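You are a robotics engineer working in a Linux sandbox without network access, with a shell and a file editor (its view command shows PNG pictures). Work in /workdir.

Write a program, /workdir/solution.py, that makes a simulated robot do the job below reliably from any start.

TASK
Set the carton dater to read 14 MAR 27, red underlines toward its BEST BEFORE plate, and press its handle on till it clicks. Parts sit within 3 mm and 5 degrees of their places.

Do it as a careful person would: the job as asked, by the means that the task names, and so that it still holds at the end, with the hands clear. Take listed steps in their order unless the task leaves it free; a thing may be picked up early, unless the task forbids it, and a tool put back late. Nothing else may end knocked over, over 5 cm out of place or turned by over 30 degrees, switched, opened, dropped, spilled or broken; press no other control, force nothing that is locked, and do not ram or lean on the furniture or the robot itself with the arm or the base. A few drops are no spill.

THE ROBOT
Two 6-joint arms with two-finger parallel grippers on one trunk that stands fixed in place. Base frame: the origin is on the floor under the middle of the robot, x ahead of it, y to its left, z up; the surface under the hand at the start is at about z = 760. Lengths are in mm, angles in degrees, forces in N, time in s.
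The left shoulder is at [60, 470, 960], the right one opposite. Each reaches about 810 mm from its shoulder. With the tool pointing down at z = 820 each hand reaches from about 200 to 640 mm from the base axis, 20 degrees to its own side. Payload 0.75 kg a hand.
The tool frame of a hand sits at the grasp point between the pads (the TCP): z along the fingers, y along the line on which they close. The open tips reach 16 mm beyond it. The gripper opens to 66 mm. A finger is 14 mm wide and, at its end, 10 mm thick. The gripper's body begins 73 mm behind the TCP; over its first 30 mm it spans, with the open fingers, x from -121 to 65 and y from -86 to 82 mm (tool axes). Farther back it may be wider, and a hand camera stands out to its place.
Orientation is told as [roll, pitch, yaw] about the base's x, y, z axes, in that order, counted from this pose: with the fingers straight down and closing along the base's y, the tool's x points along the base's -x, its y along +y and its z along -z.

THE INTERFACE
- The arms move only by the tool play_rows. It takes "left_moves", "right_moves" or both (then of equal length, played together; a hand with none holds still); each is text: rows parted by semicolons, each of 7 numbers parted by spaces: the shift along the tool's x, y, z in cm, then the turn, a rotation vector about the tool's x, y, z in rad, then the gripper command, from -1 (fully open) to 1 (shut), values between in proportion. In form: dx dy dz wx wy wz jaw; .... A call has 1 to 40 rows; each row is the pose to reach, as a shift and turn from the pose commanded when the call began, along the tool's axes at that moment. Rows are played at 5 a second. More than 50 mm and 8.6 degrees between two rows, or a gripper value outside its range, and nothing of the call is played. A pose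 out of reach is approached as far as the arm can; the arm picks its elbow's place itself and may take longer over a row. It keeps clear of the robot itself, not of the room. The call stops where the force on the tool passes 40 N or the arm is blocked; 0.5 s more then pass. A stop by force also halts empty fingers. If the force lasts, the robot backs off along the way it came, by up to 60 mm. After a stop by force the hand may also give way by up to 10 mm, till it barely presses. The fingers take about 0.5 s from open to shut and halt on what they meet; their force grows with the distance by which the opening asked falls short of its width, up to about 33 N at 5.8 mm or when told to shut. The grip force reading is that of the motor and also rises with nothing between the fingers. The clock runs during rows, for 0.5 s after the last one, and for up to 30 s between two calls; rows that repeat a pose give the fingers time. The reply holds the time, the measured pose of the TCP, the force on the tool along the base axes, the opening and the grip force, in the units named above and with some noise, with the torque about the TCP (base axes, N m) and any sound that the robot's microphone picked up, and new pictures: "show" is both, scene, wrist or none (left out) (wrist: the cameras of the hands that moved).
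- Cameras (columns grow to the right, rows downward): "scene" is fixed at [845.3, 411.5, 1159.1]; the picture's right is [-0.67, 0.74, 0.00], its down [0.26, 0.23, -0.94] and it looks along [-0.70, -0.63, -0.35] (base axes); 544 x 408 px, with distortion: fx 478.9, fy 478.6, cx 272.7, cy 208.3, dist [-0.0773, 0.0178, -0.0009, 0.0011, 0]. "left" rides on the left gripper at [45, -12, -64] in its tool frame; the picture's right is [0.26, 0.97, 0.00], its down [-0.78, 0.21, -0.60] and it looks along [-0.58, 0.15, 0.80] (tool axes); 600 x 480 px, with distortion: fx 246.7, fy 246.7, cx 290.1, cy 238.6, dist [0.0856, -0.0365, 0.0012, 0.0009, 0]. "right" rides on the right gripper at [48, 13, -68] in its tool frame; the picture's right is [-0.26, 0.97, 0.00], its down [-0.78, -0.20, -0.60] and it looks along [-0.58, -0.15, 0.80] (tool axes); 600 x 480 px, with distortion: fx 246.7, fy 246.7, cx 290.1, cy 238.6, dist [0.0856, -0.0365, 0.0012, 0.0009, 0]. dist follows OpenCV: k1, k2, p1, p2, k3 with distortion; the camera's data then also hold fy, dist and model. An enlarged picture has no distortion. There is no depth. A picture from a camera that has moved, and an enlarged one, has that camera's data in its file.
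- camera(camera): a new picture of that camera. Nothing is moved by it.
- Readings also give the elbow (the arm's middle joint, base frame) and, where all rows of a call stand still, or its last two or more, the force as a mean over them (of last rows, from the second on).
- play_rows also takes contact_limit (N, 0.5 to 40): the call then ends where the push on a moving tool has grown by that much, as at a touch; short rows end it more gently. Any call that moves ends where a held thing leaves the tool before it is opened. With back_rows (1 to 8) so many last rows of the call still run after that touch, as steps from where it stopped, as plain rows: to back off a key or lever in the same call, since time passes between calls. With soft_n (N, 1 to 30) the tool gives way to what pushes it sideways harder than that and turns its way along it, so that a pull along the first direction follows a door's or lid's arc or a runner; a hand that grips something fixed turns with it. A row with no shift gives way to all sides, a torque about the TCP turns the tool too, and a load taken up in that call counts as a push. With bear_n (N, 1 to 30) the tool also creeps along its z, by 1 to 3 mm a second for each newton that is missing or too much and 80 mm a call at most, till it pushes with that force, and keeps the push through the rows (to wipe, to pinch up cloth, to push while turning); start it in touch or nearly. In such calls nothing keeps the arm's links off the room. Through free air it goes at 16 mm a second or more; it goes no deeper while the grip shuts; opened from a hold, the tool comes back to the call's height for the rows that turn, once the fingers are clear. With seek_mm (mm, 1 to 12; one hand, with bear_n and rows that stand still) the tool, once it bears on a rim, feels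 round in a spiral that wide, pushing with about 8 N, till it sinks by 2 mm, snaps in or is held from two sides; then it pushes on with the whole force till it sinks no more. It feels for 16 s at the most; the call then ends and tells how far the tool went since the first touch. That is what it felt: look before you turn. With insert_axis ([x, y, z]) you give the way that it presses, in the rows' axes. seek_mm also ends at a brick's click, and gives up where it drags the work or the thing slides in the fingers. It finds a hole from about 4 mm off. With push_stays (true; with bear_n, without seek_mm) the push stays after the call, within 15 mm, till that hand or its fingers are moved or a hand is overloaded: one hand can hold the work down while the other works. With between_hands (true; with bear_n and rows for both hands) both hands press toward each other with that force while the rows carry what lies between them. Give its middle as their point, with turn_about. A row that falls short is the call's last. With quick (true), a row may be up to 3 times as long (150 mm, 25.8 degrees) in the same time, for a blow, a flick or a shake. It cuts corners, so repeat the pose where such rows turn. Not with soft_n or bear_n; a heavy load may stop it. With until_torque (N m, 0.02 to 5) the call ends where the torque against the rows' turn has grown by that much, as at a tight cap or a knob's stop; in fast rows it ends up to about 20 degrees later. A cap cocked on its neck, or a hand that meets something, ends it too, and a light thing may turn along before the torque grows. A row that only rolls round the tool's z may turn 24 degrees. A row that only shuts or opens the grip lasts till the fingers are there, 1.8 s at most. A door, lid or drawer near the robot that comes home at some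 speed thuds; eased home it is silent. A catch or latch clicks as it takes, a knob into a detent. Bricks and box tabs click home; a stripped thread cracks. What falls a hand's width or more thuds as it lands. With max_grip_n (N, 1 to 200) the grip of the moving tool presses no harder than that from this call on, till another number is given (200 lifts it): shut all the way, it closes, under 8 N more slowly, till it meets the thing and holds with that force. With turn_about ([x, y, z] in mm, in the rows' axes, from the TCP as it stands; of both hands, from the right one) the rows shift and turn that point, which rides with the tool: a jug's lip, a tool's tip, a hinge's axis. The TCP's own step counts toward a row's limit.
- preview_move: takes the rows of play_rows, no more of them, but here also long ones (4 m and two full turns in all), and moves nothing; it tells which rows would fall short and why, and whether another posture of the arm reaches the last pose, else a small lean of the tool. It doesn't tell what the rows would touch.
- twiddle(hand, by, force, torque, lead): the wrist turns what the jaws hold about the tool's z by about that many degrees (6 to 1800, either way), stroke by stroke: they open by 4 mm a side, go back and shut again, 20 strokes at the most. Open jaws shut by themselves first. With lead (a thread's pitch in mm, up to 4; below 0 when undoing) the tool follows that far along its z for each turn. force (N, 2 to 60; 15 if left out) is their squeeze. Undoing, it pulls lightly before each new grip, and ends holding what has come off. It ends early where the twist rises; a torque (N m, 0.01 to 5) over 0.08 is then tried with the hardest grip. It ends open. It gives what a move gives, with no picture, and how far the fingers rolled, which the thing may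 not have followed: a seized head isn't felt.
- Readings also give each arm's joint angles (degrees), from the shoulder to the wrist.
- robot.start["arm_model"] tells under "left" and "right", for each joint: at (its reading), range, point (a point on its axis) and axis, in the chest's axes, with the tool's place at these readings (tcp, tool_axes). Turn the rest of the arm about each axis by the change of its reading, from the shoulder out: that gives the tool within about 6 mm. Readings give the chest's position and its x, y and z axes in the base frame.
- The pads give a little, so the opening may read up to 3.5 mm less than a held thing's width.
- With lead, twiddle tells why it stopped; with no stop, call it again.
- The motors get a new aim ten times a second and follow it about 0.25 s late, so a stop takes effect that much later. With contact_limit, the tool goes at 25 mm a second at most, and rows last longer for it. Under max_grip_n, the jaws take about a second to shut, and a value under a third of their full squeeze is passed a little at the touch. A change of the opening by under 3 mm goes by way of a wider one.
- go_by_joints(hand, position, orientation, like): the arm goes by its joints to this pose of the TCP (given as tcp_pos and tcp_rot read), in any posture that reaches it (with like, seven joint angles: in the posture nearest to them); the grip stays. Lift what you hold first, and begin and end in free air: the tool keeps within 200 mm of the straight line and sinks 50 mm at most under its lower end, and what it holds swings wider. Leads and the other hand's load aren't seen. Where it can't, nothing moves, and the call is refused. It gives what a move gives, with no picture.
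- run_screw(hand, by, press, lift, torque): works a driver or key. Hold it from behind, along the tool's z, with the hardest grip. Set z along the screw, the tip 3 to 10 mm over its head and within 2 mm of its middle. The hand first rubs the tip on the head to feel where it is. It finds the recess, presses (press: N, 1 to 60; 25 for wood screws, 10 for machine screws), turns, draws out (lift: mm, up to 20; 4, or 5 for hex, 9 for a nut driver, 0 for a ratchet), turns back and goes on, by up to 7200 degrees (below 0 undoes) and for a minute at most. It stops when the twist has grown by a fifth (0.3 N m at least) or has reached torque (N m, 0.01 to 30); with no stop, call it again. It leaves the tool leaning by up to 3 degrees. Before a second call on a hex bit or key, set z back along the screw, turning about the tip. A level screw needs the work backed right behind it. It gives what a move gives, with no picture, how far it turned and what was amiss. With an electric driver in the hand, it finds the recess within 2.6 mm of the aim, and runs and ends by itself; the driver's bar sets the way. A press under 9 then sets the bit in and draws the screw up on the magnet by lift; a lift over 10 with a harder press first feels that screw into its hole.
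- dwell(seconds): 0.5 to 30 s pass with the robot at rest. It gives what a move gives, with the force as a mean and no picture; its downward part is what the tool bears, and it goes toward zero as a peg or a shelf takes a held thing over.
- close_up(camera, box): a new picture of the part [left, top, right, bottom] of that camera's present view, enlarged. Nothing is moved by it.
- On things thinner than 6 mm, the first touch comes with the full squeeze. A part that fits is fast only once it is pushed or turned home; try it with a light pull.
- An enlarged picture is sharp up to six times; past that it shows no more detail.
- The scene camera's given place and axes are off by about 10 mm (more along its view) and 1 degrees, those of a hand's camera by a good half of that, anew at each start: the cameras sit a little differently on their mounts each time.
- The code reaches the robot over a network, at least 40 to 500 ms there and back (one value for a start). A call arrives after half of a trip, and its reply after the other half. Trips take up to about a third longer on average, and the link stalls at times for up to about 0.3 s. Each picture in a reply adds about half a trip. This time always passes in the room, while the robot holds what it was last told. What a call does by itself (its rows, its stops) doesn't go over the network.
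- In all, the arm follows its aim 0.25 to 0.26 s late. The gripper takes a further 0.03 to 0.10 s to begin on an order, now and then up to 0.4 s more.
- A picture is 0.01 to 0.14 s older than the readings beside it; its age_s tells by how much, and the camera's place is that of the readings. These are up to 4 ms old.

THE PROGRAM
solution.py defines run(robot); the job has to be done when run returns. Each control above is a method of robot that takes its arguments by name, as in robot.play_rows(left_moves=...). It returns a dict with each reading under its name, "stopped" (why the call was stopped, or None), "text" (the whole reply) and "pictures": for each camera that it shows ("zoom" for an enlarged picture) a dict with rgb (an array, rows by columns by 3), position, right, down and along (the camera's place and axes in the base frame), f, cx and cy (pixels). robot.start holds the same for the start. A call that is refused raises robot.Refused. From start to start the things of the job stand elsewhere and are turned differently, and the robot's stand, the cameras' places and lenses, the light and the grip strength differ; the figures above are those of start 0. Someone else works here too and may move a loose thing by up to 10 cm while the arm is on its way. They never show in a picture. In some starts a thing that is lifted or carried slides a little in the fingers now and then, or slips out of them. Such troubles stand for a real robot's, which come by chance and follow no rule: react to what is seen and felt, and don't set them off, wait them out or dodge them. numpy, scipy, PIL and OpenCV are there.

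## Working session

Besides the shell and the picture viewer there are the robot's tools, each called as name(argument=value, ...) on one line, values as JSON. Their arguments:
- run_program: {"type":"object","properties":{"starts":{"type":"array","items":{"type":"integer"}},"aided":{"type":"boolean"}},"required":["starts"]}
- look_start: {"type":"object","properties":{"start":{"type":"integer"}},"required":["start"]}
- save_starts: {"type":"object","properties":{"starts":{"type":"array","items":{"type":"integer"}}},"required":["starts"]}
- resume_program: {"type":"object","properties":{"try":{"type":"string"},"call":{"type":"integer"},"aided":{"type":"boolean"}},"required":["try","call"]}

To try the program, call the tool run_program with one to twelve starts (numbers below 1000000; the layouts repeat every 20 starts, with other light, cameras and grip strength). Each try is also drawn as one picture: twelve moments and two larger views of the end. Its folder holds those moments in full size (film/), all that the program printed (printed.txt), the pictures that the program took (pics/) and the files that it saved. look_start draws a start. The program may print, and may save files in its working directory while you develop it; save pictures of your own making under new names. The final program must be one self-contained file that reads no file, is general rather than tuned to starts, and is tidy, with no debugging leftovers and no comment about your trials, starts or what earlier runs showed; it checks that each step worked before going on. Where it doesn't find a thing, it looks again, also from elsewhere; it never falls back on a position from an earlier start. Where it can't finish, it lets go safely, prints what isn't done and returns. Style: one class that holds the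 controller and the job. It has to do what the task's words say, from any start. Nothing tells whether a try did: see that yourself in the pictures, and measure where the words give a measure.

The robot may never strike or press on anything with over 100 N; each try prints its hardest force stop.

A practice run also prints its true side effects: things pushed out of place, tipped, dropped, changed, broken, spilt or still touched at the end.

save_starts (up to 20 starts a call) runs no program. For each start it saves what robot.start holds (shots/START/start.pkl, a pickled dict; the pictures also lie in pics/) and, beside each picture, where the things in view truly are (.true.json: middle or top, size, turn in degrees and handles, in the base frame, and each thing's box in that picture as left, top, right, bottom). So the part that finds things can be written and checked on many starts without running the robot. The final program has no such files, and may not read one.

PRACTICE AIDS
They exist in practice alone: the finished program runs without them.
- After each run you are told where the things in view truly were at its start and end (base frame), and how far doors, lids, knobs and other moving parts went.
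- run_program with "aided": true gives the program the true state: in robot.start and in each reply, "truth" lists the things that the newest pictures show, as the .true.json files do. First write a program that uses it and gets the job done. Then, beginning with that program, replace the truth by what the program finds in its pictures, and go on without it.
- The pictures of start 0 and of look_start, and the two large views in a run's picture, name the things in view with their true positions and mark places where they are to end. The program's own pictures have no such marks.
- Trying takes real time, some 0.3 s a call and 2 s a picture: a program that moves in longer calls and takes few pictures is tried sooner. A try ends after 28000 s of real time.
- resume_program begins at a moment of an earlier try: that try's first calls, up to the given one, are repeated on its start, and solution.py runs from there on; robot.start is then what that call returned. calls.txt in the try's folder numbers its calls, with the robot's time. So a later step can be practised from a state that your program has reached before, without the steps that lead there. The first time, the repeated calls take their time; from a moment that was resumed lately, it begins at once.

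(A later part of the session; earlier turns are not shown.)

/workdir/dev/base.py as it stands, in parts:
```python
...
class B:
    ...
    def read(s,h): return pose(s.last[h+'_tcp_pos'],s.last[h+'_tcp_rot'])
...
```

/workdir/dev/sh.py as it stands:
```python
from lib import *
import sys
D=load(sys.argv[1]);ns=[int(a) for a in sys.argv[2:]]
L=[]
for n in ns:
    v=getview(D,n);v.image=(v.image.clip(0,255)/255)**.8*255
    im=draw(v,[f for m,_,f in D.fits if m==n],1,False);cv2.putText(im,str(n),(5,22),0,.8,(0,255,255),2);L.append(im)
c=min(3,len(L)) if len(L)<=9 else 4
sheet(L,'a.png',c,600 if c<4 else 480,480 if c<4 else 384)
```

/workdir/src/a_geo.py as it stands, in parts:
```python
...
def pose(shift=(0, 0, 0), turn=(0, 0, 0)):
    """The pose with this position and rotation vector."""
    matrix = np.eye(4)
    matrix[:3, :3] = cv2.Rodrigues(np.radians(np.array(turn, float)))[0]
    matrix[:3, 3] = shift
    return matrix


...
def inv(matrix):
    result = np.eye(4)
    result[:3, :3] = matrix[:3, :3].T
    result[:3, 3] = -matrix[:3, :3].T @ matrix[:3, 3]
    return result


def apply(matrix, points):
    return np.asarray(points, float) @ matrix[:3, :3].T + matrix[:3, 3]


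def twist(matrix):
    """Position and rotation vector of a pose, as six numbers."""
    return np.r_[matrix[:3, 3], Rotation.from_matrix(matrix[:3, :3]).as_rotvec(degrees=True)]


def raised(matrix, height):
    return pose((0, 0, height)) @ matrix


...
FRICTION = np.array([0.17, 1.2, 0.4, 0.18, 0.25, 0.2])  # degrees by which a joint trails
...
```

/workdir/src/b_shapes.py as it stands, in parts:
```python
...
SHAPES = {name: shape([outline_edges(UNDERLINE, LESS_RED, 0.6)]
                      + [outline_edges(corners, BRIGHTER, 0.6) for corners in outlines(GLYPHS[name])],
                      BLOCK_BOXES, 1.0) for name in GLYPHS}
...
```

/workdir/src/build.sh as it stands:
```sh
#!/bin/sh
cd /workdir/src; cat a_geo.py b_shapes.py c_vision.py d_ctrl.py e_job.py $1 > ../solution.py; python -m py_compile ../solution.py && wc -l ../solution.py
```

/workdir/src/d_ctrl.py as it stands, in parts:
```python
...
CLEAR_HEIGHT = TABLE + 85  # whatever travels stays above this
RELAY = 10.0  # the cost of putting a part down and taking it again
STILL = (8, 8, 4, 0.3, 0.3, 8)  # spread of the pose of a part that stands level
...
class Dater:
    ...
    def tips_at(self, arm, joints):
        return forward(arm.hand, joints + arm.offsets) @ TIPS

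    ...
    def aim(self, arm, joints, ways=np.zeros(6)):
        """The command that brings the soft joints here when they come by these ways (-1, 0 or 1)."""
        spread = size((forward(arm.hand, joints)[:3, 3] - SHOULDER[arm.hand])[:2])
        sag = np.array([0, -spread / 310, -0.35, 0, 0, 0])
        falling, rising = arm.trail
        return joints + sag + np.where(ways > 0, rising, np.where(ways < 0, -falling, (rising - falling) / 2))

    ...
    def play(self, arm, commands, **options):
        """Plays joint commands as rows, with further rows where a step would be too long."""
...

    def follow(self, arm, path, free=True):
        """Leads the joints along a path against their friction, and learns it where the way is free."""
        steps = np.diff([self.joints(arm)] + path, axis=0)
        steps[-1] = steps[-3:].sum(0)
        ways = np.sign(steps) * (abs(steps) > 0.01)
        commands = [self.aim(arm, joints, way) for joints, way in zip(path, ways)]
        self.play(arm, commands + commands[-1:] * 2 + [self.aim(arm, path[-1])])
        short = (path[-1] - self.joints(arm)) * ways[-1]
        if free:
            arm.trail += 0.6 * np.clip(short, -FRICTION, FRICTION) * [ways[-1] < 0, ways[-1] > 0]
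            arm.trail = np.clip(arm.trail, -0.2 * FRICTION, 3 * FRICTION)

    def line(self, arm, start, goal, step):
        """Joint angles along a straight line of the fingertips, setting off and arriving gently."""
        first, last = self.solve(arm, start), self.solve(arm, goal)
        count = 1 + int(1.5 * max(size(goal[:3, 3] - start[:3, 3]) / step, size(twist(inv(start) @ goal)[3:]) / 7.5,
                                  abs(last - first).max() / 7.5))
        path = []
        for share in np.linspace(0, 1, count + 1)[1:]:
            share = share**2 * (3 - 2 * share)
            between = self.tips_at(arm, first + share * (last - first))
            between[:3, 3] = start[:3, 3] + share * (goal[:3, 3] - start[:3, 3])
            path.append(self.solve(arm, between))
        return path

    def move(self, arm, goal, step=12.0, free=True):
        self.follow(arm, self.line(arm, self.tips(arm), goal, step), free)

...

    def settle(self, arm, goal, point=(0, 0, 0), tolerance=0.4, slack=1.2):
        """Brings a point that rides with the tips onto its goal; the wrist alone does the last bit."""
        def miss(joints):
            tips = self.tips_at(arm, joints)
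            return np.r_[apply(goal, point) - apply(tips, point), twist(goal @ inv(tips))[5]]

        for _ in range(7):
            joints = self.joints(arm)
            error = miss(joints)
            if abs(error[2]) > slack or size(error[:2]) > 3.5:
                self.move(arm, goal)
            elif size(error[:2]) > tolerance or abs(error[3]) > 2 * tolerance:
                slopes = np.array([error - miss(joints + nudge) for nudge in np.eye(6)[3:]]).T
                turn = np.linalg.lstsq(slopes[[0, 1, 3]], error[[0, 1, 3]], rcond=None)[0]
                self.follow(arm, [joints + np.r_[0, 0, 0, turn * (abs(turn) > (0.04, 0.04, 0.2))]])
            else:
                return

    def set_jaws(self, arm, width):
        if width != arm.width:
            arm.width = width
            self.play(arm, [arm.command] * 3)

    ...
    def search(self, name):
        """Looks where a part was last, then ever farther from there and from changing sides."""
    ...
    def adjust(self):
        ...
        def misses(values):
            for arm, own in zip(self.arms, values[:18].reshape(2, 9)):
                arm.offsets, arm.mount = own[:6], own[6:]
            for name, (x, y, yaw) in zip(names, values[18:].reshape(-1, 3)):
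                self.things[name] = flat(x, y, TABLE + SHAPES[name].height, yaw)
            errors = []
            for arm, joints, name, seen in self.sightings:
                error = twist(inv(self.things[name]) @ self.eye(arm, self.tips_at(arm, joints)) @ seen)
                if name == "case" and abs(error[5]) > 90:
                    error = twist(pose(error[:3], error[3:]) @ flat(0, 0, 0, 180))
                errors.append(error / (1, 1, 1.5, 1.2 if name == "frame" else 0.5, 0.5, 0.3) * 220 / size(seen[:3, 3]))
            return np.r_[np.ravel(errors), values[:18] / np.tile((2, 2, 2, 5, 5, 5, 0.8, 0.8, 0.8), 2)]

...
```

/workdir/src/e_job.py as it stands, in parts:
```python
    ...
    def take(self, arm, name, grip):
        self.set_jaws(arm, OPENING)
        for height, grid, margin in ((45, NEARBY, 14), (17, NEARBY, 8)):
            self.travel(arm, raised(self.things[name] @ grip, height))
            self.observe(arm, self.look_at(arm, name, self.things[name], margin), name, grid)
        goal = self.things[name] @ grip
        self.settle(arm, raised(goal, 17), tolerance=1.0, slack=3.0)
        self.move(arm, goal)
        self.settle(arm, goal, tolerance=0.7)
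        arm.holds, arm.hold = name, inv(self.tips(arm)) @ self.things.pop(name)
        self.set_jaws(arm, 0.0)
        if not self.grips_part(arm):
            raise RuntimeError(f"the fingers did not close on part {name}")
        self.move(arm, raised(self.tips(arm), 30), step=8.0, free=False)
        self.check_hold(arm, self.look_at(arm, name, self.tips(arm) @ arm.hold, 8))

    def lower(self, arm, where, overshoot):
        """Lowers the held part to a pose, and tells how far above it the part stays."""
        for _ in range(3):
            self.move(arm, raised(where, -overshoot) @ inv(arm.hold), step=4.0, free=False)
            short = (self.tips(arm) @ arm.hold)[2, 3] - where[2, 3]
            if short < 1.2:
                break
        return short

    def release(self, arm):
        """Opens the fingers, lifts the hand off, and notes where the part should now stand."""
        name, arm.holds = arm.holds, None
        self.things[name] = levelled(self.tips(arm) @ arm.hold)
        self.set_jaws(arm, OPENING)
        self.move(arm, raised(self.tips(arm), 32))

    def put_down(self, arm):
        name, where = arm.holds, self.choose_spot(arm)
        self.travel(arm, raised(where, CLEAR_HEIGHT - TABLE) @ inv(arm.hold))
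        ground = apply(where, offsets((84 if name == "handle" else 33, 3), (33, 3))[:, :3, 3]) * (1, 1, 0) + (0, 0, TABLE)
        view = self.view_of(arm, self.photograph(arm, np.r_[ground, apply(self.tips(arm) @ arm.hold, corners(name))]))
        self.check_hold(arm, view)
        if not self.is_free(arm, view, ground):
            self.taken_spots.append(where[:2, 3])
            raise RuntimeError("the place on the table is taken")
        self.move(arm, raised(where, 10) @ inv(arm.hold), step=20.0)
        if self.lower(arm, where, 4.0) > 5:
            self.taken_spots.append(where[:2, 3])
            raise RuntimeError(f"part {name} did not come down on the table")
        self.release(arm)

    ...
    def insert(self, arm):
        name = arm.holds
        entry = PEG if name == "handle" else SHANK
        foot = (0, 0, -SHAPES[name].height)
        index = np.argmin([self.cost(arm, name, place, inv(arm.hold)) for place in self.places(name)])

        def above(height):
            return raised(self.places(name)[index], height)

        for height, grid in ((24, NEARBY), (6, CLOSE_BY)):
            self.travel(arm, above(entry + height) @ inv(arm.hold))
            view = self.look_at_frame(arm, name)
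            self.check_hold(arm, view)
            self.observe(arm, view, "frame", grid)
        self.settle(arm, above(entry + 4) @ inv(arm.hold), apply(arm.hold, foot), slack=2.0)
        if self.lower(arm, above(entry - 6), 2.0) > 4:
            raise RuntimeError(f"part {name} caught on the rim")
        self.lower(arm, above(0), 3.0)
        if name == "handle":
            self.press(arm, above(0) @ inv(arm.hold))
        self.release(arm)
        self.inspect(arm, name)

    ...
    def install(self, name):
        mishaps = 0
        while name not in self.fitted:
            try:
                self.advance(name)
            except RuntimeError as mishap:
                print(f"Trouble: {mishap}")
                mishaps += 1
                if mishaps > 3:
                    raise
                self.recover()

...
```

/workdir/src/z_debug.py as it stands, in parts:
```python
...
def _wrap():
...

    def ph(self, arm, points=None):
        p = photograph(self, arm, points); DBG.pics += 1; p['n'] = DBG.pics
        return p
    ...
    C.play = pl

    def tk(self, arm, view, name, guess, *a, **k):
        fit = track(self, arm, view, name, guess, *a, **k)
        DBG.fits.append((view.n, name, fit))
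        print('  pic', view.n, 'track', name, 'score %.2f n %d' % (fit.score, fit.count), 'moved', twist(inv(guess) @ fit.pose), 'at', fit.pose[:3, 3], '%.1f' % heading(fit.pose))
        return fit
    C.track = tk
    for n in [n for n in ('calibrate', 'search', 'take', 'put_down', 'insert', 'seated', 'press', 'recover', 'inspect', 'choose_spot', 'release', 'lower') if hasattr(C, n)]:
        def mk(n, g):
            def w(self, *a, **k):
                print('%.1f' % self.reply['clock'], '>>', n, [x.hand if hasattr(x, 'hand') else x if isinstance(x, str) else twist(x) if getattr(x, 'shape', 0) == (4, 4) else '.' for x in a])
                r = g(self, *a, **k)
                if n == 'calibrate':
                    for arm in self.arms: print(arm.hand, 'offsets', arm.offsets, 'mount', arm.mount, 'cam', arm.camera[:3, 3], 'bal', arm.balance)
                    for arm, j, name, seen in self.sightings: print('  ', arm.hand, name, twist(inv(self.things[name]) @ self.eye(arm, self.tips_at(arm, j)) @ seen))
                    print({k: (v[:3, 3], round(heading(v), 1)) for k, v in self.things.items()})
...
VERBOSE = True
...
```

```bash
cd /workdir/src; python - <<'E'
import re
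s=open('d_ctrl.py').read()
a=s.index("    def follow(self");b=s.index("    def line(self")
s=s[:a]+'''    def learn(self, arm, aimed, ways):
        """Learns the friction from how far the joints have stayed short in free air."""
        short = (aimed - self.joints(arm)) * ways
        arm.trail += 0.6 * np.clip(short, -FRICTION, FRICTION) * [ways < 0, ways > 0]
        arm.trail = np.clip(arm.trail, -0.2 * FRICTION, 3 * FRICTION)

    def follow(self, arm, path, free=True):
        """Leads the joints along a path against their friction."""
        steps = np.diff([self.joints(arm)] + path, axis=0)
        steps[-1] = steps[-3:].sum(0)
        ways = np.sign(steps) * (abs(steps) > 0.01)
        commands = [self.aim(arm, joints, way) for joints, way in zip(path, ways)]
        self.play(arm, commands + commands[-1:] * 2 + [self.aim(arm, path[-1])])
        if free:
            self.learn(arm, path[-1], ways[-1])

    def nudge(self, arm, turn, free=True):
        """Turns some joints a little, and leaves the others to their friction."""
        aimed, ways = self.joints(arm) + turn, np.sign(turn)
        push, rest = (np.where(ways, self.aim(arm, aimed, way), arm.command) for way in (ways, 0 * ways))
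        self.play(arm, [push] * 3 + [rest])
        if free:
            self.learn(arm, aimed, ways)

'''+s[b:]
a=s.index("    def settle(self");b=s.index("    def set_jaws(self")
s=s[:a]+'''    def miss(self, arm, joints, goal, point):
        """How far a point that rides with the tips is from its goal: x, y, z and yaw."""
        tips = self.tips_at(arm, joints)
        return np.r_[apply(goal, point) - apply(tips, point), twist(goal @ inv(tips))[5]]

    def correction(self, arm, goal, point):
        """The turns of the joints that take that miss away; the elbow is too coarse for this."""
        joints, trials = self.joints(arm), np.diag((1, 1, 0, 0.4, 1, 1))
        miss = self.miss(arm, joints, goal, point)
        slopes = np.array([miss - self.miss(arm, joints + trial, goal, point) for trial in trials]).T
        turn = np.linalg.lstsq(slopes, miss, rcond=None)[0] @ trials
        return turn * (abs(turn) > FINEST)

    def line_up(self, arm, goal, point=(0, 0, 0)):
        """Brings the hand to where the shoulder alone would lower it onto the goal."""
        for _ in range(8):
            turn = self.correction(arm, goal, point) * (1, 0, 1, 1, 1, 1)
            if not turn.any():
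                return
            self.nudge(arm, turn)

    def lower(self, arm, goal, point=(0, 0, 0), overshoot=0.0):
        """Lowers the hand in short steps till it is there or is held up; tells how high it stays."""
        height, stalls = -self.miss(arm, self.joints(arm), goal, point)[2], 0
        while height > 1.5 - overshoot / 2 and stalls < 3:
            self.nudge(arm, self.correction(arm, raised(goal, max(height - 7, -overshoot)), point), free=False)
            last, height = height, -self.miss(arm, self.joints(arm), goal, point)[2]
            stalls += last - height < 0.7
        return height

'''+s[b:]
s=s.replace("RELAY = 10.0","FINEST = np.array([0.05, 0, 0, 0.12, 0.12, 0.35])  # smaller turns of the joints are not tried\nRELAY = 10.0")
s=s.replace("(1, 1, 1.5, 1.2 if name == \"frame\" else 0.5, 0.5, 0.3)","(1, 1, 1.5, 0.6, 0.5, 0.3)")
open('d_ctrl.py','w').write(s)

s=open('e_job.py').read()
s=s.replace('''        self.settle(arm, raised(goal, 17), tolerance=1.0, slack=3.0)
        self.move(arm, goal)
        self.settle(arm, goal, tolerance=0.7)
''','''        self.line_up(arm, raised(goal, 10))
        if self.lower(arm, goal) > 4:
            raise RuntimeError(f"the fingers did not get down beside part {name}")
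        self.line_up(arm, goal)
''')
a=s.index("    def lower(self");b=s.index("    def release(self")
s=s[:a]+'''    def seat(self, arm, where, entry):
        """Lowers the held part to a pose, most exactly at the height of entry; tells how high it stays."""
        goal, foot = where @ inv(arm.hold), apply(arm.hold, (0, 0, -SHAPES[arm.holds].height))
        self.line_up(arm, raised(goal, entry), foot)
        return self.lower(arm, goal, foot, 3.5)

'''+s[b:]
s=s.replace("if self.lower(arm, where, 4.0) > 5:","if self.seat(arm, raised(where, -1.5), 1.5) > 6:")
s=s.replace('''        foot = (0, 0, -SHAPES[name].height)
''','')
s=s.replace('''        self.settle(arm, above(entry + 4) @ inv(arm.hold), apply(arm.hold, foot), slack=2.0)
        if self.lower(arm, above(entry - 6), 2.0) > 4:
            raise RuntimeError(f"part {name} caught on the rim")
        self.lower(arm, above(0), 3.0)
''','''        if self.seat(arm, above(0), entry - 1) > entry - 4:
            raise RuntimeError(f"part {name} caught on the rim")
''')
s=s.replace("mishaps > 3","mishaps > 5")
open('e_job.py','w').write(s)

s=open('z_debug.py').read()
s=s.replace("    def ph(self",'''    nudge = C.nudge

    def nd(self, arm, turn, free=True):
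        q0 = self.joints(arm)
        nudge(self, arm, turn, free)
        q = self.joints(arm); P = lambda j: (self.tips_at(arm, j) @ pose((0, 0, 20)))[:3, 3]
        if VERBOSE:
            print('   nd %.1f' % self.reply['clock'], arm.hand[0], 'd', P(q0 + turn) - P(q0), 'err', P(q) - P(q0 + turn), 'spin %.2f' % (q - q0 - turn)[5], '' if free else ('F', self.reply[arm.hand + '_wrist_force']))
    C.nudge = nd

    def ph(self''').replace("'seated'","'seat'")
open('z_debug.py','w').write(s)
E
./build.sh z_debug.py
```

```text
1249 ../solution.py
```

run_program(starts=[0,2,3])

```text
start 0: the program ran to its end; ended at 1447 s after 593 calls; force stops 0; side effects: stamp handle is still touched; picture: runs/013_start0/film.png
truly, at the start (base frame, mm): dater frame middle [430.0, -130.0, 774.0], turned 72.0 degrees; digit seven block middle [388.0, 178.0, 781.0], turned -106.0 degrees; digit one block middle [365.0, 97.0, 781.0], turned -106.0 degrees; march block middle [448.0, 161.0, 781.0], turned -106.0 degrees; digit two block middle [436.0, 121.0, 781.0], turned -106.0 degrees; digit four block middle [414.0, 40.0, 781.0], turned -106.0 degrees; dater handle middle [373.0, -317.0, 794.0], turned -117.0 degrees; digit three block middle [354.0, 56.0, 781.0], turned -106.0 degrees; may block middle [377.0, 137.0, 781.0], turned -106.0 degrees; digit nine block middle [425.0, 80.0, 781.0], turned -106.0 degrees; type case middle [401.0, 109.0, 767.0], turned -106.0 degrees; sealed nutmeg pouch middle [575.0, -235.0, 767.0]; waybill sticker middle [575.0, -420.0, 761.0], turned -94.0 degrees; label backing card middle [575.0, -420.0, 760.0], turned -94.0 degrees; teacup middle [570.0, 50.0, 791.0], turned 60.0 degrees; teacup middle [580.0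, -70.0, 791.0], turned -70.0 degrees
truly, at the end (base frame, mm): dater frame middle [432.0, -127.0, 774.0], turned 72.0 degrees; digit seven block middle [440.0, -83.0, 777.0], turned 72.0 degrees; digit one block middle [413.0, -167.0, 777.0], turned 72.0 degrees; march block middle [427.0, -125.0, 777.0], turned 72.0 degrees; digit two block middle [433.0, -104.0, 777.0], turned 72.0 degrees; digit four block middle [420.0, -146.0, 777.0], turned 72.0 degrees; dater handle middle [342.0, -377.0, 932.0], turned -179.0 degrees; may block middle [374.0, 136.0, 781.0], turned -105.0 degrees; waybill sticker middle [575.0, -420.0, 761.0], turned -94.0 degrees; label backing card middle [575.0, -420.0, 760.0], turned -94.0 degrees; open mango pouch middle [610.0, 365.0, 768.0]; sealed nutmeg pouch middle [575.0, -235.0, 767.0]; type case middle [399.0, 108.0, 767.0], turned -105.0 degrees; thank-you card middle [560.0, 190.0, 761.0], turned -95.0 degrees; digit nine block middle [423.0, 80.0, 781.0], turned -105.0 degrees; digit three block middle [352.0, 55.0, 781.0], turned -105.0 degrees
truly, parts that move: sealer arm turns from -24 (shut) to 0 (open) degrees: -24 at the start, -24 to -24 on the way, -24 at the end
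  -0.92] err [ 0.37 -0.26  0.3 ] dq [-0.08  0.11 -0.2   0.04  0.2   0.08] 
   mv 1370.6 l 11 d [  68.75 -253.85    0.59] err [-1.05 -0.47 -1.42] dq [-0.2   0.1   0.1   0.16 -0.    0.01] 
  pic 160 track 9 score 0.93 n 247 moved [ 0.05 -0.27  1.82  0.12 -0.02  0.42] at [416.36  78.51 797.82] -104.2
  pic 160 track MAY score 1.00 n 277 moved [ 0.07  0.09  0.59  0.02 -0.1   0.2 ] at [367.48 134.94 796.59] -104.9
   mv 1381.5 l 22 d [-125.22 -343.17  -71.68] err [1.24 0.4  4.14] dq [ 0.06 -0.45  0.24  0.34 -0.15 -0.39] 
   mv 1387.1 l 15 d [ 47.44 341.49  68.96] err [ 0.56  0.95 -0.28] dq [ 0.12 -0.01  0.08  0.03  0.01 -0.04] 
  pic 162 track 9 score 0.99 n 264 moved [-0.73 -0.83  2.63  0.06 -0.03 -0.41] at [416.77  79.13 798.63] -104.8
  pic 162 track 3 score 0.89 n 235 moved [-1.21 -0.23  2.85  0.05  0.04  1.06] at [346.42  54.47 798.85] -104.9
  pic 162 track MAY score 0.91 n 253 moved [ 0.14  0.06  0.19  0.08 -0.08  1.36] at [368.13 134.83 796.19] -104.8
   mv 1398.2 l 25 d [  8.01 254.45  -2.35] err [1.03 0.19 1.33] dq [ 0.01 -0.12 -0.15  0.13 -0.04 -0.06] 
   mv 1400.6 r 5 d [  -4.31 -112.4    -1.27] err [ 0.77  0.71 -1.  ] dq [ 0.09  0.19 -0.04  0.06 -0.14 -0.04] 
   mv 1404.6 l 11 d [  67.35 -138.07    1.5 ] err [-0.14 -0.07 -4.  ] dq [-0.06  0.6  -0.08  0.08  0.12  0.11] 
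   mv 1408.6 l 11 d [-68.03 138.04   1.37] err [-0.12 -0.77  0.16] dq [-0.19 -0.06  0.03  0.06 -0.08  0.06] 
   mv 1411.0 r 5 d [-121.07    0.04    0.31] err [ 0.86 -0.53  0.01] dq [-0.19 -0.05  0.04  0.08 -0.29 -0.36] 
   mv 1417.5 l 23 d [  -9.75 -130.42    2.57] err [-0.42  0.71 -1.89] dq [ 0.13  0.27  0.04 -0.14  0.15  0.07] 
  pic 166 track MAY score 0.92 n 261 moved [-2.8  -1.09  4.41  0.07  0.03 -0.31] at [368.52 136.64 800.41] -105.1
   mv 1424.6 l 20 d [ 89.42 129.37   1.89] err [-0.44  0.16 -1.14] dq [-0.01  0.03  0.19  0.04 -0.13 -0.06] 
   mv 1429.4 l 15 d [-130.49  -20.22    1.14] err [-0.91 -1.19  0.4 ] dq [-0.39 -0.16  0.06  0.08  0.   -0.53] 
   mv 1434.3 l 15 d [126.48 136.9   -0.4 ] err [-0.38  1.01  0.14] dq [ 0.15 -0.   -0.02  0.03  0.11  0.02] 
   mv 1439.1 l 15 d [-95.4    4.8   -0.14] err [ 0.2  -0.22  1.42] dq [ 0.05 -0.3  -0.02 -0.13 -0.03  0.09] 
Trouble: part frame was not found
Not done: handle not fitted, because part frame was not found.
   mv 1444.8 l 19 d [  21.9  -120.22   -4.05] err [ 0.91  0.18 -1.02] dq [ 0.1   0.27 -0.07 -0.02 -0.11  0.28] 
   mv 1447.2 r 5 d [ 56.98 105.89 -11.25] err [ 0.04  0.4  -0.69] dq [ 0.23  0.1   0.03 -0.23 -0.09  0.37]

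start 2: the program ran to its end; ended at 1056 s after 558 calls; force stops 0; side effects: type is still touched; picture: runs/013_start2/film.png
truly, at the start (base frame, mm): dater frame middle [457.0, -97.0, 774.0], turned -141.0 degrees; digit seven block middle [389.0, 251.0, 781.0], turned -77.0 degrees; digit one block middle [408.0, 170.0, 781.0], turned -77.0 degrees; march block middle [449.0, 266.0, 781.0], turned -77.0 degrees; digit two block middle [459.0, 225.0, 781.0], turned -77.0 degrees; digit four block middle [478.0, 143.0, 781.0], turned -77.0 degrees; dater handle middle [425.0, -224.0, 794.0], turned 166.0 degrees; digit three block middle [418.0, 129.0, 781.0], turned -77.0 degrees; may block middle [398.0, 211.0, 781.0], turned -77.0 degrees; digit nine block middle [468.0, 184.0, 781.0], turned -77.0 degrees; type case middle [433.0, 197.0, 767.0], turned -77.0 degrees; sealed nutmeg pouch middle [625.0, -85.0, 767.0]; waybill sticker middle [625.0, -270.0, 761.0], turned -94.0 degrees; label backing card middle [625.0, -270.0, 760.0], turned -94.0 degrees
truly, at the end (base frame, mm): dater frame middle [465.0, -90.0, 774.0], turned -141.0 degrees; digit seven block middle [339.0, -374.0, 949.0], turned -180.0 degrees; digit one block middle [503.0, -67.0, 777.0], turned -141.0 degrees; march block middle [469.0, -95.0, 777.0], turned -141.0 degrees; digit two block middle [452.0, -108.0, 777.0], turned -141.0 degrees; digit four block middle [486.0, -81.0, 777.0], turned -141.0 degrees; dater handle middle [425.0, -224.0, 794.0], turned 166.0 degrees; may block middle [398.0, 211.0, 781.0], turned -76.0 degrees; type case middle [433.0, 198.0, 767.0], turned -76.0 degrees; digit nine block middle [468.0, 185.0, 781.0],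 turned -77.0 degrees; digit three block middle [418.0, 129.0, 781.0], turned -76.0 degrees; thank-you card middle [610.0, 340.0, 761.0], turned -95.0 degrees; waybill sticker middle [625.0, -270.0, 761.0], turned -94.0 degrees; label backing card middle [625.0, -270.0, 760.0], turned -94.0 degrees; teacup middle [620.0, 200.0, 791.0], turned 60.0 degrees; open mango pouch middle [660.0, 515.0, 768.0]
truly, parts that move: kettle switch turns from 0 (shut) to 14 (open) degrees: 0 at the start, 0 to 0 on the way, 0 at the end
.  ] err [0.03 0.07 0.  ] spin 0.36 
1025.7 >> lower ['right', array([ 436.51, -125.84,  786.87,  -56.07,  158.15,    5.8 ]), '.', '.']
   nd 1027.3 r d [-2.21 -2.12 -7.08] err [0.56 0.42 1.94] spin -0.02 ('F', [1.1, 0.7, 0.2])
   nd 1028.8 r d [-0.52 -0.43 -7.04] err [2.28 2.03 7.05] spin 0.05 ('F', [-0.5, 0.3, 4.4])
   nd 1030.2 r d [-2.22 -2.09 -7.08] err [1.96 1.76 7.08] spin 0.37 ('F', [-1.4, -1.1, 3.5])
   nd 1031.7 r d [-2.1  -1.31 -7.04] err [2.07 1.33 7.04] spin -0.03 ('F', [0.1, -0.5, 4.0])
   -> 17.847461012393865
   -> 17.847461012393865
Trouble: part 7 caught on the rim
1031.7 >> recover []
   mv 1034.8 r 9 d [-0.   -0.   65.52] err [ 0.42  0.8  -2.64] dq [ 0.04  0.54 -0.41 -0.    0.18 -0.19] ('F', [1.6, 1.3, -1.1])
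1034.8 >> insert ['right']
   mv 1036.9 r 4 d [ -2.5   -2.52 -40.53] err [ 1.84  0.28 -0.19] dq [-0.15  0.2  -0.3   0.11 -0.04 -0.  ] 
  pic 100 track 7 score 0.88 n 208 moved [ 0.13 -0.02  0.22 -0.4  -1.   -0.03] at [ 437.54 -125.78  832.6 ] -141.7
  pic 100 track frame score 1.00 n 239 moved [ 0.28  0.44 -0.19  0.03  0.06 -0.2 ] at [466.69 -94.38 777.67] -141.6
   mv 1040.0 r 2 d [ -1.68  -0.6  -18.21] err [0.13 0.57 0.74] dq [ 0.05 -0.04 -0.09 -0.03  0.05  0.13] 
  pic 101 track 7 score 0.93 n 217 moved [0.07 0.   0.03 0.11 1.11 0.06] at [ 436.26 -125.49  815.26] -141.6
  pic 101 track frame score 0.98 n 155 moved [-0.22 -0.49  0.31  0.09 -0.02  0.2 ] at [466.56 -93.86 777.97] -141.4
1040.0 >> seat ['right', array([ 435.91, -125.99,  792.47,   -0.  ,   -0.  , -141.42]), '.']
   nd 1042.6 r d [1.39 1.39 0.45] err [ 0.47 -0.28  0.16] spin -0.00 
   nd 1044.0 r d [-0.39  0.43  0.  ] err [0.02 0.36 0.01] spin 0.28 
1044.0 >> lower ['right', array([ 436.62, -125.77,  786.73,  -56.07,  158.18,    5.34]), '.', '.']
   nd 1045.5 r d [-2.23 -2.13 -7.08] err [0.64 0.19 1.74] spin -0.25 ('F', [0.1, 0.7, 1.4])
   nd 1046.9 r d [-0.47 -0.34 -7.04] err [1.33 1.45 6.82] spin -0.13 ('F', [-3.4, -1.6, 0.7])
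   nd 1048.4 r d [-1.44 -1.32 -7.07] err [1.8  1.57 6.98] spin 0.17 ('F', [-3.0, -2.1, 4.2])
   nd 1049.8 r d [-1.79 -1.68 -7.09] err [2.27 2.29 6.89] spin 0.03 ('F', [-0.7, -0.2, 5.6])
   -> 17.43736427386318
   -> 17.43736427386318
Trouble: part 7 caught on the rim
Not done: 7, handle not fitted, because part 7 caught on the rim.
   mv 1051.3 l 1 d [-1.27  0.08 -1.24] err [0.03 0.37 1.54] dq [ 0.08 -0.31  0.01 -0.01  0.01 -0.14] 
   mv 1055.8 r 16 d [ -98.46 -256.26  155.82] err [-0.29  1.59  0.69] dq [ 0.31 -0.11 -0.03  0.   -0.01  0.27]

start 3: the program ran to its end; ended at 496 s after 232 calls; force stops 0; side effects: type mar is still touched; picture: runs/013_start3/film.png
truly, at the start (base frame, mm): dater frame middle [432.0, 41.0, 774.0], turned -77.0 degrees; digit seven block middle [348.0, 334.0, 781.0], turned -117.0 degrees; digit one block middle [310.0, 259.0, 781.0], turned -117.0 degrees; march block middle [403.0, 306.0, 781.0], turned -117.0 degrees; digit two block middle [384.0, 268.0, 781.0], turned -117.0 degrees; digit four block middle [346.0, 194.0, 781.0], turned -117.0 degrees; dater handle middle [326.0, -152.0, 794.0], turned 73.0 degrees; digit nine block middle [365.0, 231.0, 781.0], turned -117.0 degrees; may block middle [329.0, 297.0, 781.0], turned -117.0 degrees; type case middle [347.0, 264.0, 767.0], turned -117.0 degrees; digit three block middle [290.0, 222.0, 781.0], turned -117.0 degrees; teacup middle [570.0, 250.0, 791.0], turned 60.0 degrees; sealed nutmeg pouch middle [575.0, -35.0, 767.0]; waybill sticker middle [575.0, -220.0, 761.0], turned -94.0 degrees; label backing card middle [575.0, -220.0, 760.0], turned -94.0 degrees; teacup middle [580.0, 130.0, 791.0], turned -70.0 degrees
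truly, at the end (base frame, mm): dater frame middle [435.0, 37.0, 774.0], turned -77.0 degrees; digit seven block middle [451.0, -4.0, 777.0], turned -77.0 degrees; digit one block middle [310.0, 259.0, 781.0], turned -117.0 degrees; march block middle [337.0, 378.0, 949.0], turned -1.0 degrees; digit two block middle [446.0, 17.0, 777.0], turned -77.0 degrees; digit four block middle [346.0, 193.0, 781.0], turned -117.0 degrees; dater handle middle [326.0, -152.0, 794.0], turned 73.0 degrees; may block middle [329.0, 296.0, 781.0], turned -117.0 degrees; type case middle [347.0, 264.0, 767.0], turned -117.0 degrees; digit nine block middle [365.0, 231.0, 781.0], turned -117.0 degrees; digit three block middle [291.0, 222.0, 781.0], turned -117.0 degrees; thank-you card middle [560.0, 390.0, 761.0], turned -95.0 degrees; teacup middle [570.0, 250.0, 791.0], turned 60.0 degrees; waybill sticker middle [575.0, -220.0, 761.0], turned -94.0 degrees; label backing card middle [575.0, -220.0, 760.0], turned -94.0 degrees; teacup middle [580.0, 130.0, 791.0], turned -70.0 degrees
truly, parts that move: kettle switch turns from 0 (shut) to 14 (open) degrees: 0 at the start, 0 to 0 on the way, 0 at the end
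42,  41.4 , 785.79, 103.98, 132.74, -13.48]), '.', '.']
   nd 462.9 l d [-1.46  1.49 -6.98] err [-0.09 -0.03  0.11] spin 0.05 ('F', [-1.4, 1.1, -0.3])
   nd 464.4 l d [-0.51  0.03 -7.03] err [ 1.21 -1.13  7.15] spin -0.13 ('F', [-1.5, 3.3, 3.9])
   nd 465.9 l d [-1.11  1.21 -7.05] err [ 1.43 -1.57  6.86] spin 0.06 ('F', [-1.2, 1.5, 5.1])
   nd 467.4 l d [-1.54  1.57 -7.07] err [ 1.06 -1.13  6.56] spin 0.04 ('F', [-1.6, 1.9, 0.2])
   -> 16.073651866549653
   -> 16.073651866549653
Trouble: part MAR caught on the rim
467.4 >> recover []
   mv 470.6 l 9 d [ 0.   -0.   66.66] err [-0.83  0.78 -2.08] dq [ 0.01  0.06  0.26 -0.05 -0.06 -0.06] ('F', [2.1, -1.9, 0.0])
470.6 >> insert ['left']
   mv 472.8 l 4 d [ -0.18   0.28 -40.46] err [ 0.23 -0.34 -1.14] dq [ 0.01  0.24 -0.23 -0.04  0.07  0.04] 
  pic 50 track MAR score 0.99 n 278 moved [ 0.14  0.01 -0.07 -0.12  0.44 -0.02] at [444.61  41.34 831.87] -76.9
  pic 50 track frame score 0.91 n 479 moved [ 1.04  0.68 -0.02  0.1  -0.3  -0.09] at [438.49  39.26 778.49] -76.9
   mv 476.0 l 2 d [  0.66  -0.44 -16.81] err [ 0.65 -0.38  0.82] dq [-0.02  0.03 -0.24  0.13  0.13 -0.09] 
  pic 51 track MAR score 0.97 n 272 moved [-0.09 -0.01  0.11  0.17  0.05 -0.  ] at [445.77  40.09 815.87] -76.9
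  pic 51 track frame score 0.91 n 441 moved [ 0.13 -0.48 -0.    0.12 -0.29  0.  ] at [438.06  39.02 778.49] -76.9
476.0 >> seat ['left', array([443.9 ,  40.38, 792.99,   0.  ,   0.  , -76.89]), '.']
   nd 478.9 l d [ 0.61 -1.78  0.35] err [-0.7  -0.57 -0.01] spin -0.07 
   nd 480.4 l d [0.63 0.56 0.  ] err [-0.63 -0.56  0.1 ] spin -0.00 
   nd 481.9 l d [0.63 0.55 0.  ] err [-0.16 -0.24  0.2 ] spin -0.15 
481.9 >> lower ['left', array([443.88,  40.28, 785.74, 103.82, 132.39, -13.97]), '.', '.']
   nd 483.5 l d [-1.45  1.49 -6.98] err [-0.73 -0.95  0.63] spin 0.40 ('F', [-0.5, 1.3, 0.2])
   nd 485.0 l d [ 0.66  1.44 -7.03] err [ 1.1  -2.07  6.86] spin -0.35 ('F', [1.2, -0.3, 5.5])
   nd 486.5 l d [-1.1   1.92 -7.02] err [ 1.2  -1.89  7.03] spin 0.33 ('F', [-0.4, -0.6, 4.0])
   nd 488.1 l d [-1.1   1.93 -7.03] err [ 1.09 -1.77  7.02] spin -0.18 ('F', [0.6, -1.5, 3.8])
   -> 17.236748686446617
   -> 17.236748686446617
Trouble: part MAR caught on the rim
Not done: 1, 4, MAR, handle not fitted, because part MAR caught on the rim.
   mv 494.6 l 21 d [-104.97  341.63  157.03] err [-0.42 -0.05  0.01] dq [-0.   -0.25  0.25 -0.04 -0.25  0.04] 
   mv 496.1 r 1 d [-0.2   0.18 -1.53] err [ 0.31  0.74 -1.62] dq [-0.01  0.38 -0.07  0.18 -0.04 -0.05]
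```

```bash
cd /workdir; for r in 013_start0 013_start2 013_start3; do echo == $r; grep -E ">> (take|put_down|insert|search|press)|Trouble|error|TEXT|offsets" runs/$r/printed.txt | cut -c1-150 | sed 's/, array.*//' | tr '\n' '|' | cut -c1-4500; echo; done
```

```text
== 013_start0
left offsets [-0.47  0.33 -0.58  0.93  2.4   0.58] mount [0.02 0.14 0.02] cam [ 54.28 -15.07 -92.37] bal [0.94 0.99 1.08]|right offsets [ 1.45  0.88 -1.13 -4.57  2.46 -1.79] mount [-0.4   0.37 -0.06] cam [ 43.1    6.93 -84.06] bal [0.93 0.99 1.1 ]|143.7 >> search ['handle']|159.1 >> search ['MAR']|163.8 >> take ['left', '7'|195.3 >> put_down ['left']|233.0 >> take ['right', '7'|267.1 >> insert ['right']|Trouble: part 7 caught on the rim|293.4 >> insert ['right']|   error [-0.11 -0.07 -0.19  0.64 -0.41  0.47]|312.2 >> take ['left', '2'|347.1 >> put_down ['left']|377.0 >> take ['right', '2'|411.6 >> insert ['right']|   error [-0.01 -0.18  0.08  1.1  -0.77  0.27]|446.3 >> take ['left', 'MAR'|488.4 >> put_down ['left']|520.3 >> take ['right', 'MAR'|554.3 >> insert ['right']|   error [ 0.38 -0.13 -0.7   0.36  0.04  0.49]|584.7 >> take ['right', '4'|607.8 >> insert ['right']|   error [ 0.92 -0.49  0.94 -0.1  -0.6   0.11]|649.7 >> take ['right', '1'|674.8 >> insert ['right']|   error [-0.35 -0.3  -0.17  0.74 -0.93  0.18]|708.2 >> take ['right', 'handle'|730.2 >> insert ['right']|Trouble: part frame is not where it was expected|739.8 >> search ['frame']|Trouble: part frame was not found|878.2 >> search ['frame']|Trouble: part frame was not found|1015.6 >> search ['frame']|Trouble: part frame was not found|1152.9 >> search ['frame']|Trouble: part frame was not found|1286.6 >> search ['frame']|Trouble: part frame was not found|

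== 013_start2
left offsets [-0.31 -0.09 -0.21 -0.5  -1.19 -0.7 ] mount [0.33 0.11 0.01] cam [ 39.53 -11.42 -81.99] bal [0.92 0.97 1.13]|right offsets [ 0.14  0.28 -0.67 -2.09  1.71  2.98] mount [-0.62  0.04  0.03] cam [ 48.29  10.86 -93.8 ] bal [0.91 0.97 1.15]|141.8 >> search ['handle']|155.7 >> search ['MAR']|162.8 >> take ['left', '1'|191.5 >> put_down ['left']|Trouble: the place on the table is taken|200.8 >> put_down ['left']|Trouble: the place on the table is taken|208.1 >> put_down ['left']|231.4 >> take ['right', '1'|262.7 >> insert ['right']|   error [ 0.08 -0.13  0.4   0.17 -0.41  0.08]|297.9 >> take ['left', '4'|335.9 >> put_down ['left']|357.9 >> take ['right', '4'|386.9 >> insert ['right']|Trouble: part 4 caught on the rim|412.0 >> insert ['right']|Trouble: part 4 caught on the rim|431.7 >> insert ['right']|   error [ 0.91  0.15  0.6   0.03 -0.36 -0.02]|457.1 >> take ['left', 'MAR'|486.9 >> put_down ['left']|513.2 >> take ['right', 'MAR'|540.6 >> insert ['right']|Trouble: part MAR caught on the rim|571.1 >> insert ['right']|Trouble: part MAR caught on the rim|590.8 >> insert ['right']|Trouble: part MAR caught on the rim|607.6 >> insert ['right']|Trouble: part MAR caught on the rim|629.2 >> insert ['right']|Trouble: part MAR caught on the rim|645.8 >> insert ['right']|   error [ 0.5  -0.24  0.61 -0.22 -1.18  0.16]|681.4 >> take ['left', '2'|708.1 >> put_down ['left']|733.7 >> take ['right', '2'|767.9 >> insert ['right']|Trouble: part 2 caught on the rim|790.3 >> insert ['right']|Trouble: part 2 caught on the rim|808.0 >> insert ['right']|   error [-0.21 -0.09  0.01  1.19  1.19  0.22]|830.7 >> take ['left', '7'|853.9 >> put_down ['left']|877.5 >> take ['right', '7'|914.4 >> insert ['right']|Trouble: part 7 caught on the rim|940.2 >> insert ['right']|Trouble: part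 7 caught on the rim|959.1 >> insert ['right']|Trouble: part 7 caught on the rim|986.1 >> insert ['right']|Trouble: part 7 caught on the rim|1007.5 >> insert ['right']|Trouble: part 7 caught on the rim|1034.8 >> insert ['right']|Trouble: part 7 caught on the rim|

== 013_start3
left offsets [ 0.2  -0.04  0.03  0.26 -0.15  0.15] mount [0.3  0.32 0.08] cam [ 49.64 -17.44 -85.44] bal [0.94 0.99 1.08]|right offsets [-1.03  0.06 -0.43  2.59 -0.06 -0.01] mount [ 0.    0.14 -0.  ] cam [ 41.    17.44 -81.85] bal [0.8  1.03 1.27]|145.8 >> search ['handle']|161.7 >> search ['MAR']|169.8 >> take ['left', '7'|200.2 >> insert ['left']|   error [ 0.6   0.34  0.31 -0.98  1.49 -0.1 ]|232.0 >> take ['left', '2'|264.1 >> insert ['left']|Trouble: part 2 caught on the rim|287.0 >> insert ['left']|   error [ 0.76  0.34  0.63 -0.85 -1.87  0.26]|312.0 >> take ['left', 'MAR'|354.0 >> insert ['left']|Trouble: part MAR caught on the rim|388.7 >> insert ['left']|Trouble: part MAR caught on the rim|415.4 >> insert ['left']|Trouble: part MAR caught on the rim|433.0 >> insert ['left']|Trouble: part MAR caught on the rim|451.7 >> insert ['left']|Trouble: part MAR caught on the rim|470.6 >> insert ['left']|Trouble: part MAR caught on the rim|
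```

```bash
cd /workdir/dev; python sh.py 013_start3 48 49 50 51; cp a.png b.png;  python sh.py 013_start2 98 99 100 101
```

```text
(no output)
```

View /workdir/dev/b.png

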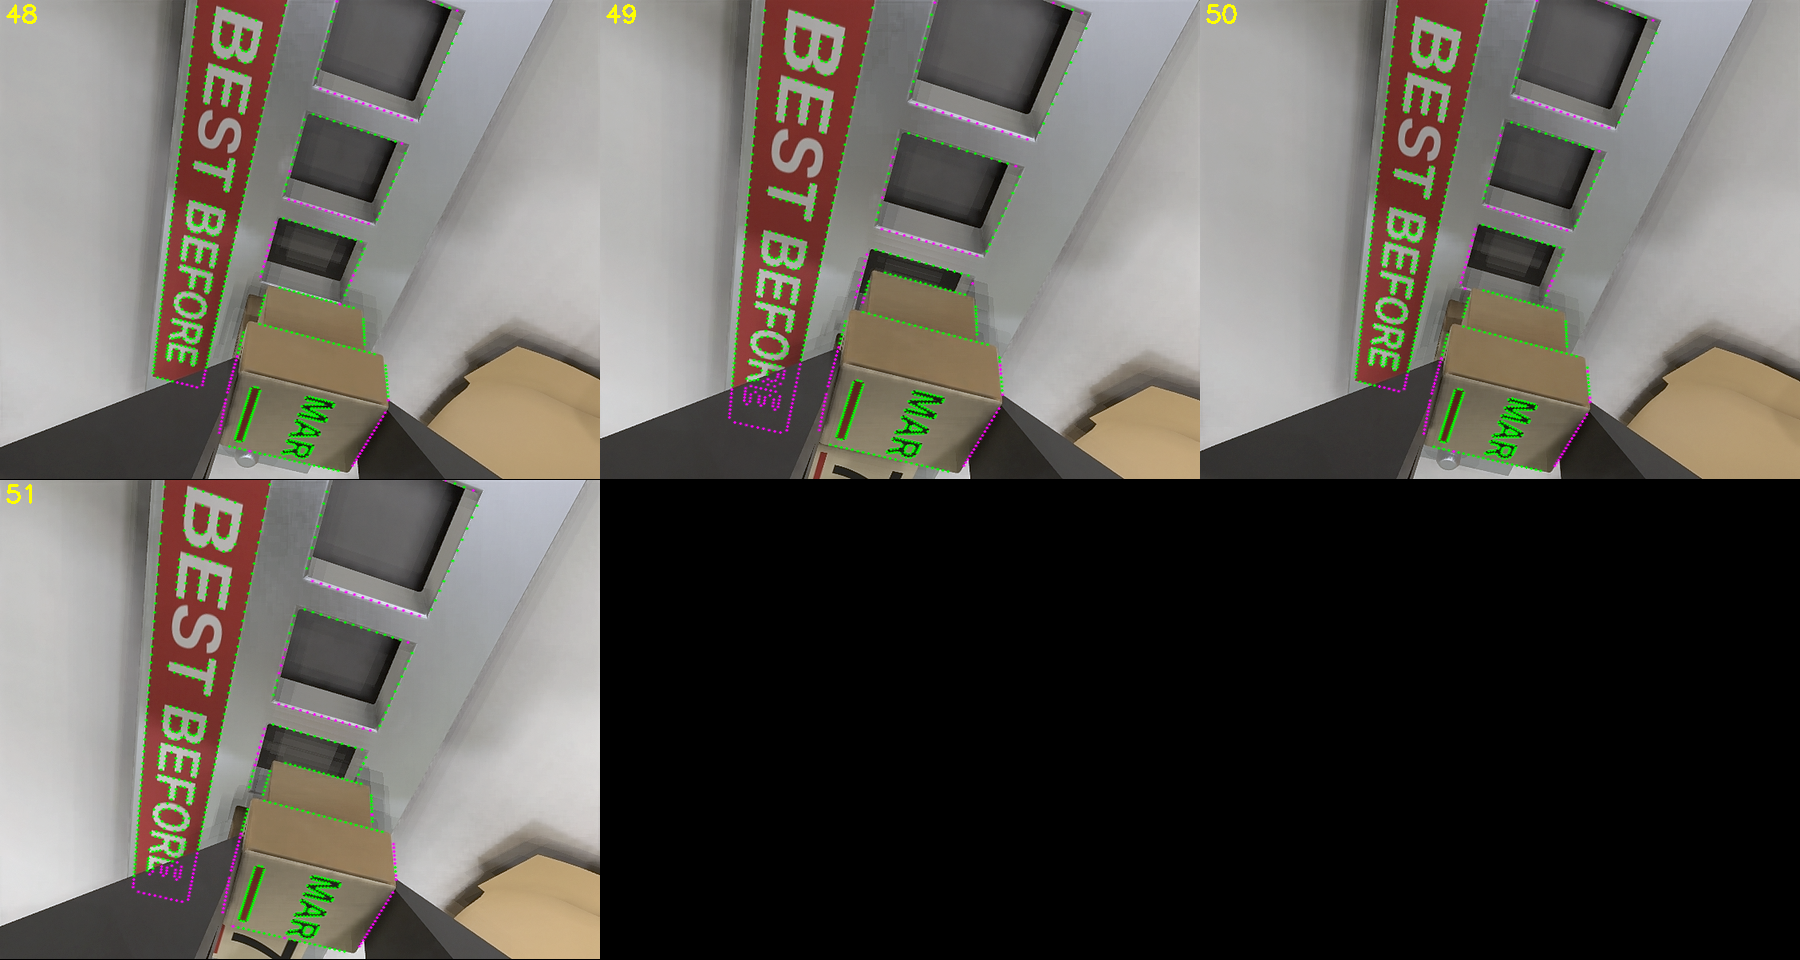

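```bash
cd /workdir/dev; cat > t32.py <<'E'
import sys,re,numpy as np
for r in sys.argv[1:]:
    L=open(f'/workdir/runs/{r}/printed.txt').read().split('\n')
    ins=False
    for i,l in enumerate(L):
        if '>> insert' in l: ins=True
        if '>> take' in l or '>> put' in l: ins=False
        if ins and '>> lower' in l:
            k=i+1;S=[]
            while '->' not in L[k]:
                m=re.search(r'd \[(.*?)\] err \[(.*?)\]',L[k]);k+=1
                if m: S.append([np.array(g.split(),float) for g in m.groups()])
            h=float(L[k].split()[-1]);out=[]
            for d,e in S[::-1]:
                out.append('%.1f(%.1f,%.1f)'%(h,e[0],e[1]));h-=(d+e)[2]
            print(r[4:],'%.1f'%h,' '.join(out[::-1]))
E
python t32.py 013_start0 013_start2 013_start3
```

```text
start0 22.4 17.4(-0.0,-0.2) 16.6(1.7,1.7) 16.6(1.9,2.0) 16.5(1.9,1.9) 16.5(1.9,1.8)
start0 21.0 14.8(-0.2,-0.7) 7.4(-0.4,-0.6) -0.3(-0.1,0.1)
start0 22.7 17.5(-0.5,-0.4) 15.4(0.7,0.4) 14.7(0.9,0.2) 9.7(0.3,0.6) 4.1(0.4,0.2) 0.6(0.4,0.1) 0.6(0.8,0.8) 0.6(1.1,1.1)
start0 21.6 15.4(-0.2,-0.3) 14.4(1.3,1.4) 14.2(1.5,1.4) 14.0(1.6,1.9) 8.5(0.5,0.6) 6.5(1.4,1.2) 6.4(1.4,1.4)
start0 21.6 16.3(0.7,0.8) 9.9(-0.4,0.5) 3.5(-0.5,0.6) 0.2(1.2,1.5) 0.2(0.8,0.9) 0.1(1.2,1.0) 0.1(1.2,1.1)
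start0 19.8 15.2(0.8,-0.1) 14.8(0.3,0.2) 7.6(0.4,0.4) 2.7(0.5,0.5) 0.6(0.9,0.4) 0.5(1.1,0.3) 0.3(1.4,0.3)
start2 24.0 16.0(-1.0,-1.3) 16.5(1.0,0.4) 16.8(0.9,1.2) 15.4(0.6,0.8) 9.8(-0.3,0.1) 3.8(0.2,-0.0) 0.6(0.9,1.1) 0.6(1.1,0.9)
start2 19.7 17.5(2.2,1.6) 17.5(1.8,1.7) 17.5(1.7,1.4) 17.5(1.8,1.6)
start2 24.5 17.6(0.7,0.5) 18.6(2.1,1.5) 17.5(2.2,2.1) 17.5(2.2,2.3) 17.6(2.3,2.0)
start2 23.2 16.1(-0.4,-0.3) 15.8(1.1,1.1) 14.8(1.3,0.8) 10.2(0.1,0.9) 3.5(1.2,1.1) 0.6(1.8,1.6) 0.6(1.5,1.1) 0.5(1.2,1.1)
start2 22.3 16.9(0.8,0.8) 17.0(2.4,2.1) 16.9(2.3,2.1) 16.8(2.3,2.2)
start2 22.6 17.4(1.4,0.9) 17.0(2.8,2.1) 17.0(2.4,2.3) 17.0(2.2,2.0)
start2 22.9 17.1(0.4,0.1) 17.0(2.2,2.2) 17.0(2.2,2.1) 16.9(2.1,2.0)
start2 22.0 17.1(0.2,0.7) 16.8(2.2,1.9) 16.7(2.2,2.0) 16.8(1.9,1.8)
start2 21.9 17.1(0.3,1.0) 17.4(2.0,1.6) 16.9(2.5,2.4) 16.9(1.6,1.5)
start2 22.3 17.3(-0.1,0.4) 16.1(0.2,-0.1) 15.7(0.3,0.6) 12.2(0.2,-0.3) 7.9(0.1,1.0) 2.9(0.2,0.0) 0.4(0.9,0.5) 0.4(1.1,0.9) 0.4(1.0,0.9)
start2 22.7 17.6(0.6,0.8) 17.5(1.7,1.6) 17.5(1.9,2.2) 17.5(1.9,1.7)
start2 22.4 18.1(0.7,0.3) 17.3(1.5,1.5) 17.4(1.8,1.7) 17.5(2.1,2.0) 17.5(1.6,1.7)
start2 25.0 17.2(-0.7,0.0) 15.5(0.6,1.2) 9.0(0.3,0.2) 2.4(-0.2,0.4) 1.0(0.9,0.7) 1.0(0.8,0.8) 0.9(0.9,0.8) 0.9(1.2,1.1)
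start2 22.3 17.6(0.9,0.5) 17.4(1.9,1.9) 17.3(1.8,1.7) 17.3(1.9,1.8)
start2 21.9 17.6(0.6,0.9) 17.6(2.1,1.4) 17.5(2.2,2.1) 17.5(2.1,2.1)
start2 24.5 17.8(1.1,-0.1) 17.7(2.0,1.6) 17.5(2.1,1.9) 17.6(2.0,2.0)
start2 23.4 18.0(-0.1,0.2) 17.9(2.0,2.1) 17.9(2.1,2.0) 17.9(2.1,2.0)
start2 23.0 17.8(0.6,0.4) 17.8(2.3,2.0) 17.8(2.0,1.8) 17.8(2.1,1.3)
start2 23.3 17.9(0.6,0.2) 17.7(1.3,1.4) 17.6(1.8,1.6) 17.4(2.3,2.3)
start3 27.2 20.3(-0.3,-0.1) 15.0(-0.5,-0.1) 8.0(-0.8,0.6) 0.6(-1.2,1.0) 0.3(0.8,-1.0) 0.2(0.9,-1.0) 0.2(0.8,-0.9)
start3 24.6 16.5(-0.9,0.6) 16.6(1.5,-2.3) 16.0(1.3,-1.4) 16.0(1.7,-1.8)
start3 23.1 18.0(-0.3,-0.2) 15.3(0.4,-1.1) 9.5(0.0,-0.6) 4.7(0.8,-1.1) 1.4(0.9,-0.7) 1.3(0.9,-0.9) 1.3(1.1,-1.2) 1.3(1.2,-1.2)
start3 23.4 18.4(1.3,-1.2) 17.4(1.1,-1.0) 17.2(1.2,-1.5) 17.2(1.6,-1.7) 17.3(1.5,-1.2)
start3 24.4 18.4(0.1,-0.4) 17.4(1.3,-2.0) 17.5(0.9,-1.7) 17.6(1.2,-1.7) 17.5(1.6,-1.7)
start3 22.9 15.7(-0.5,0.8) 15.8(0.5,-0.5) 15.7(0.6,-1.0) 15.5(0.8,-1.0)
start3 23.3 17.8(0.4,-0.2) 16.9(1.7,-2.8) 17.0(2.1,-2.0) 17.0(2.0,-2.0) 17.0(1.9,-1.9)
start3 23.5 16.7(-0.1,-0.0) 16.8(1.2,-1.1) 16.6(1.4,-1.6) 16.1(1.1,-1.1)
start3 23.8 17.4(-0.7,-0.9) 17.2(1.1,-2.1) 17.2(1.2,-1.9) 17.2(1.1,-1.8)
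```

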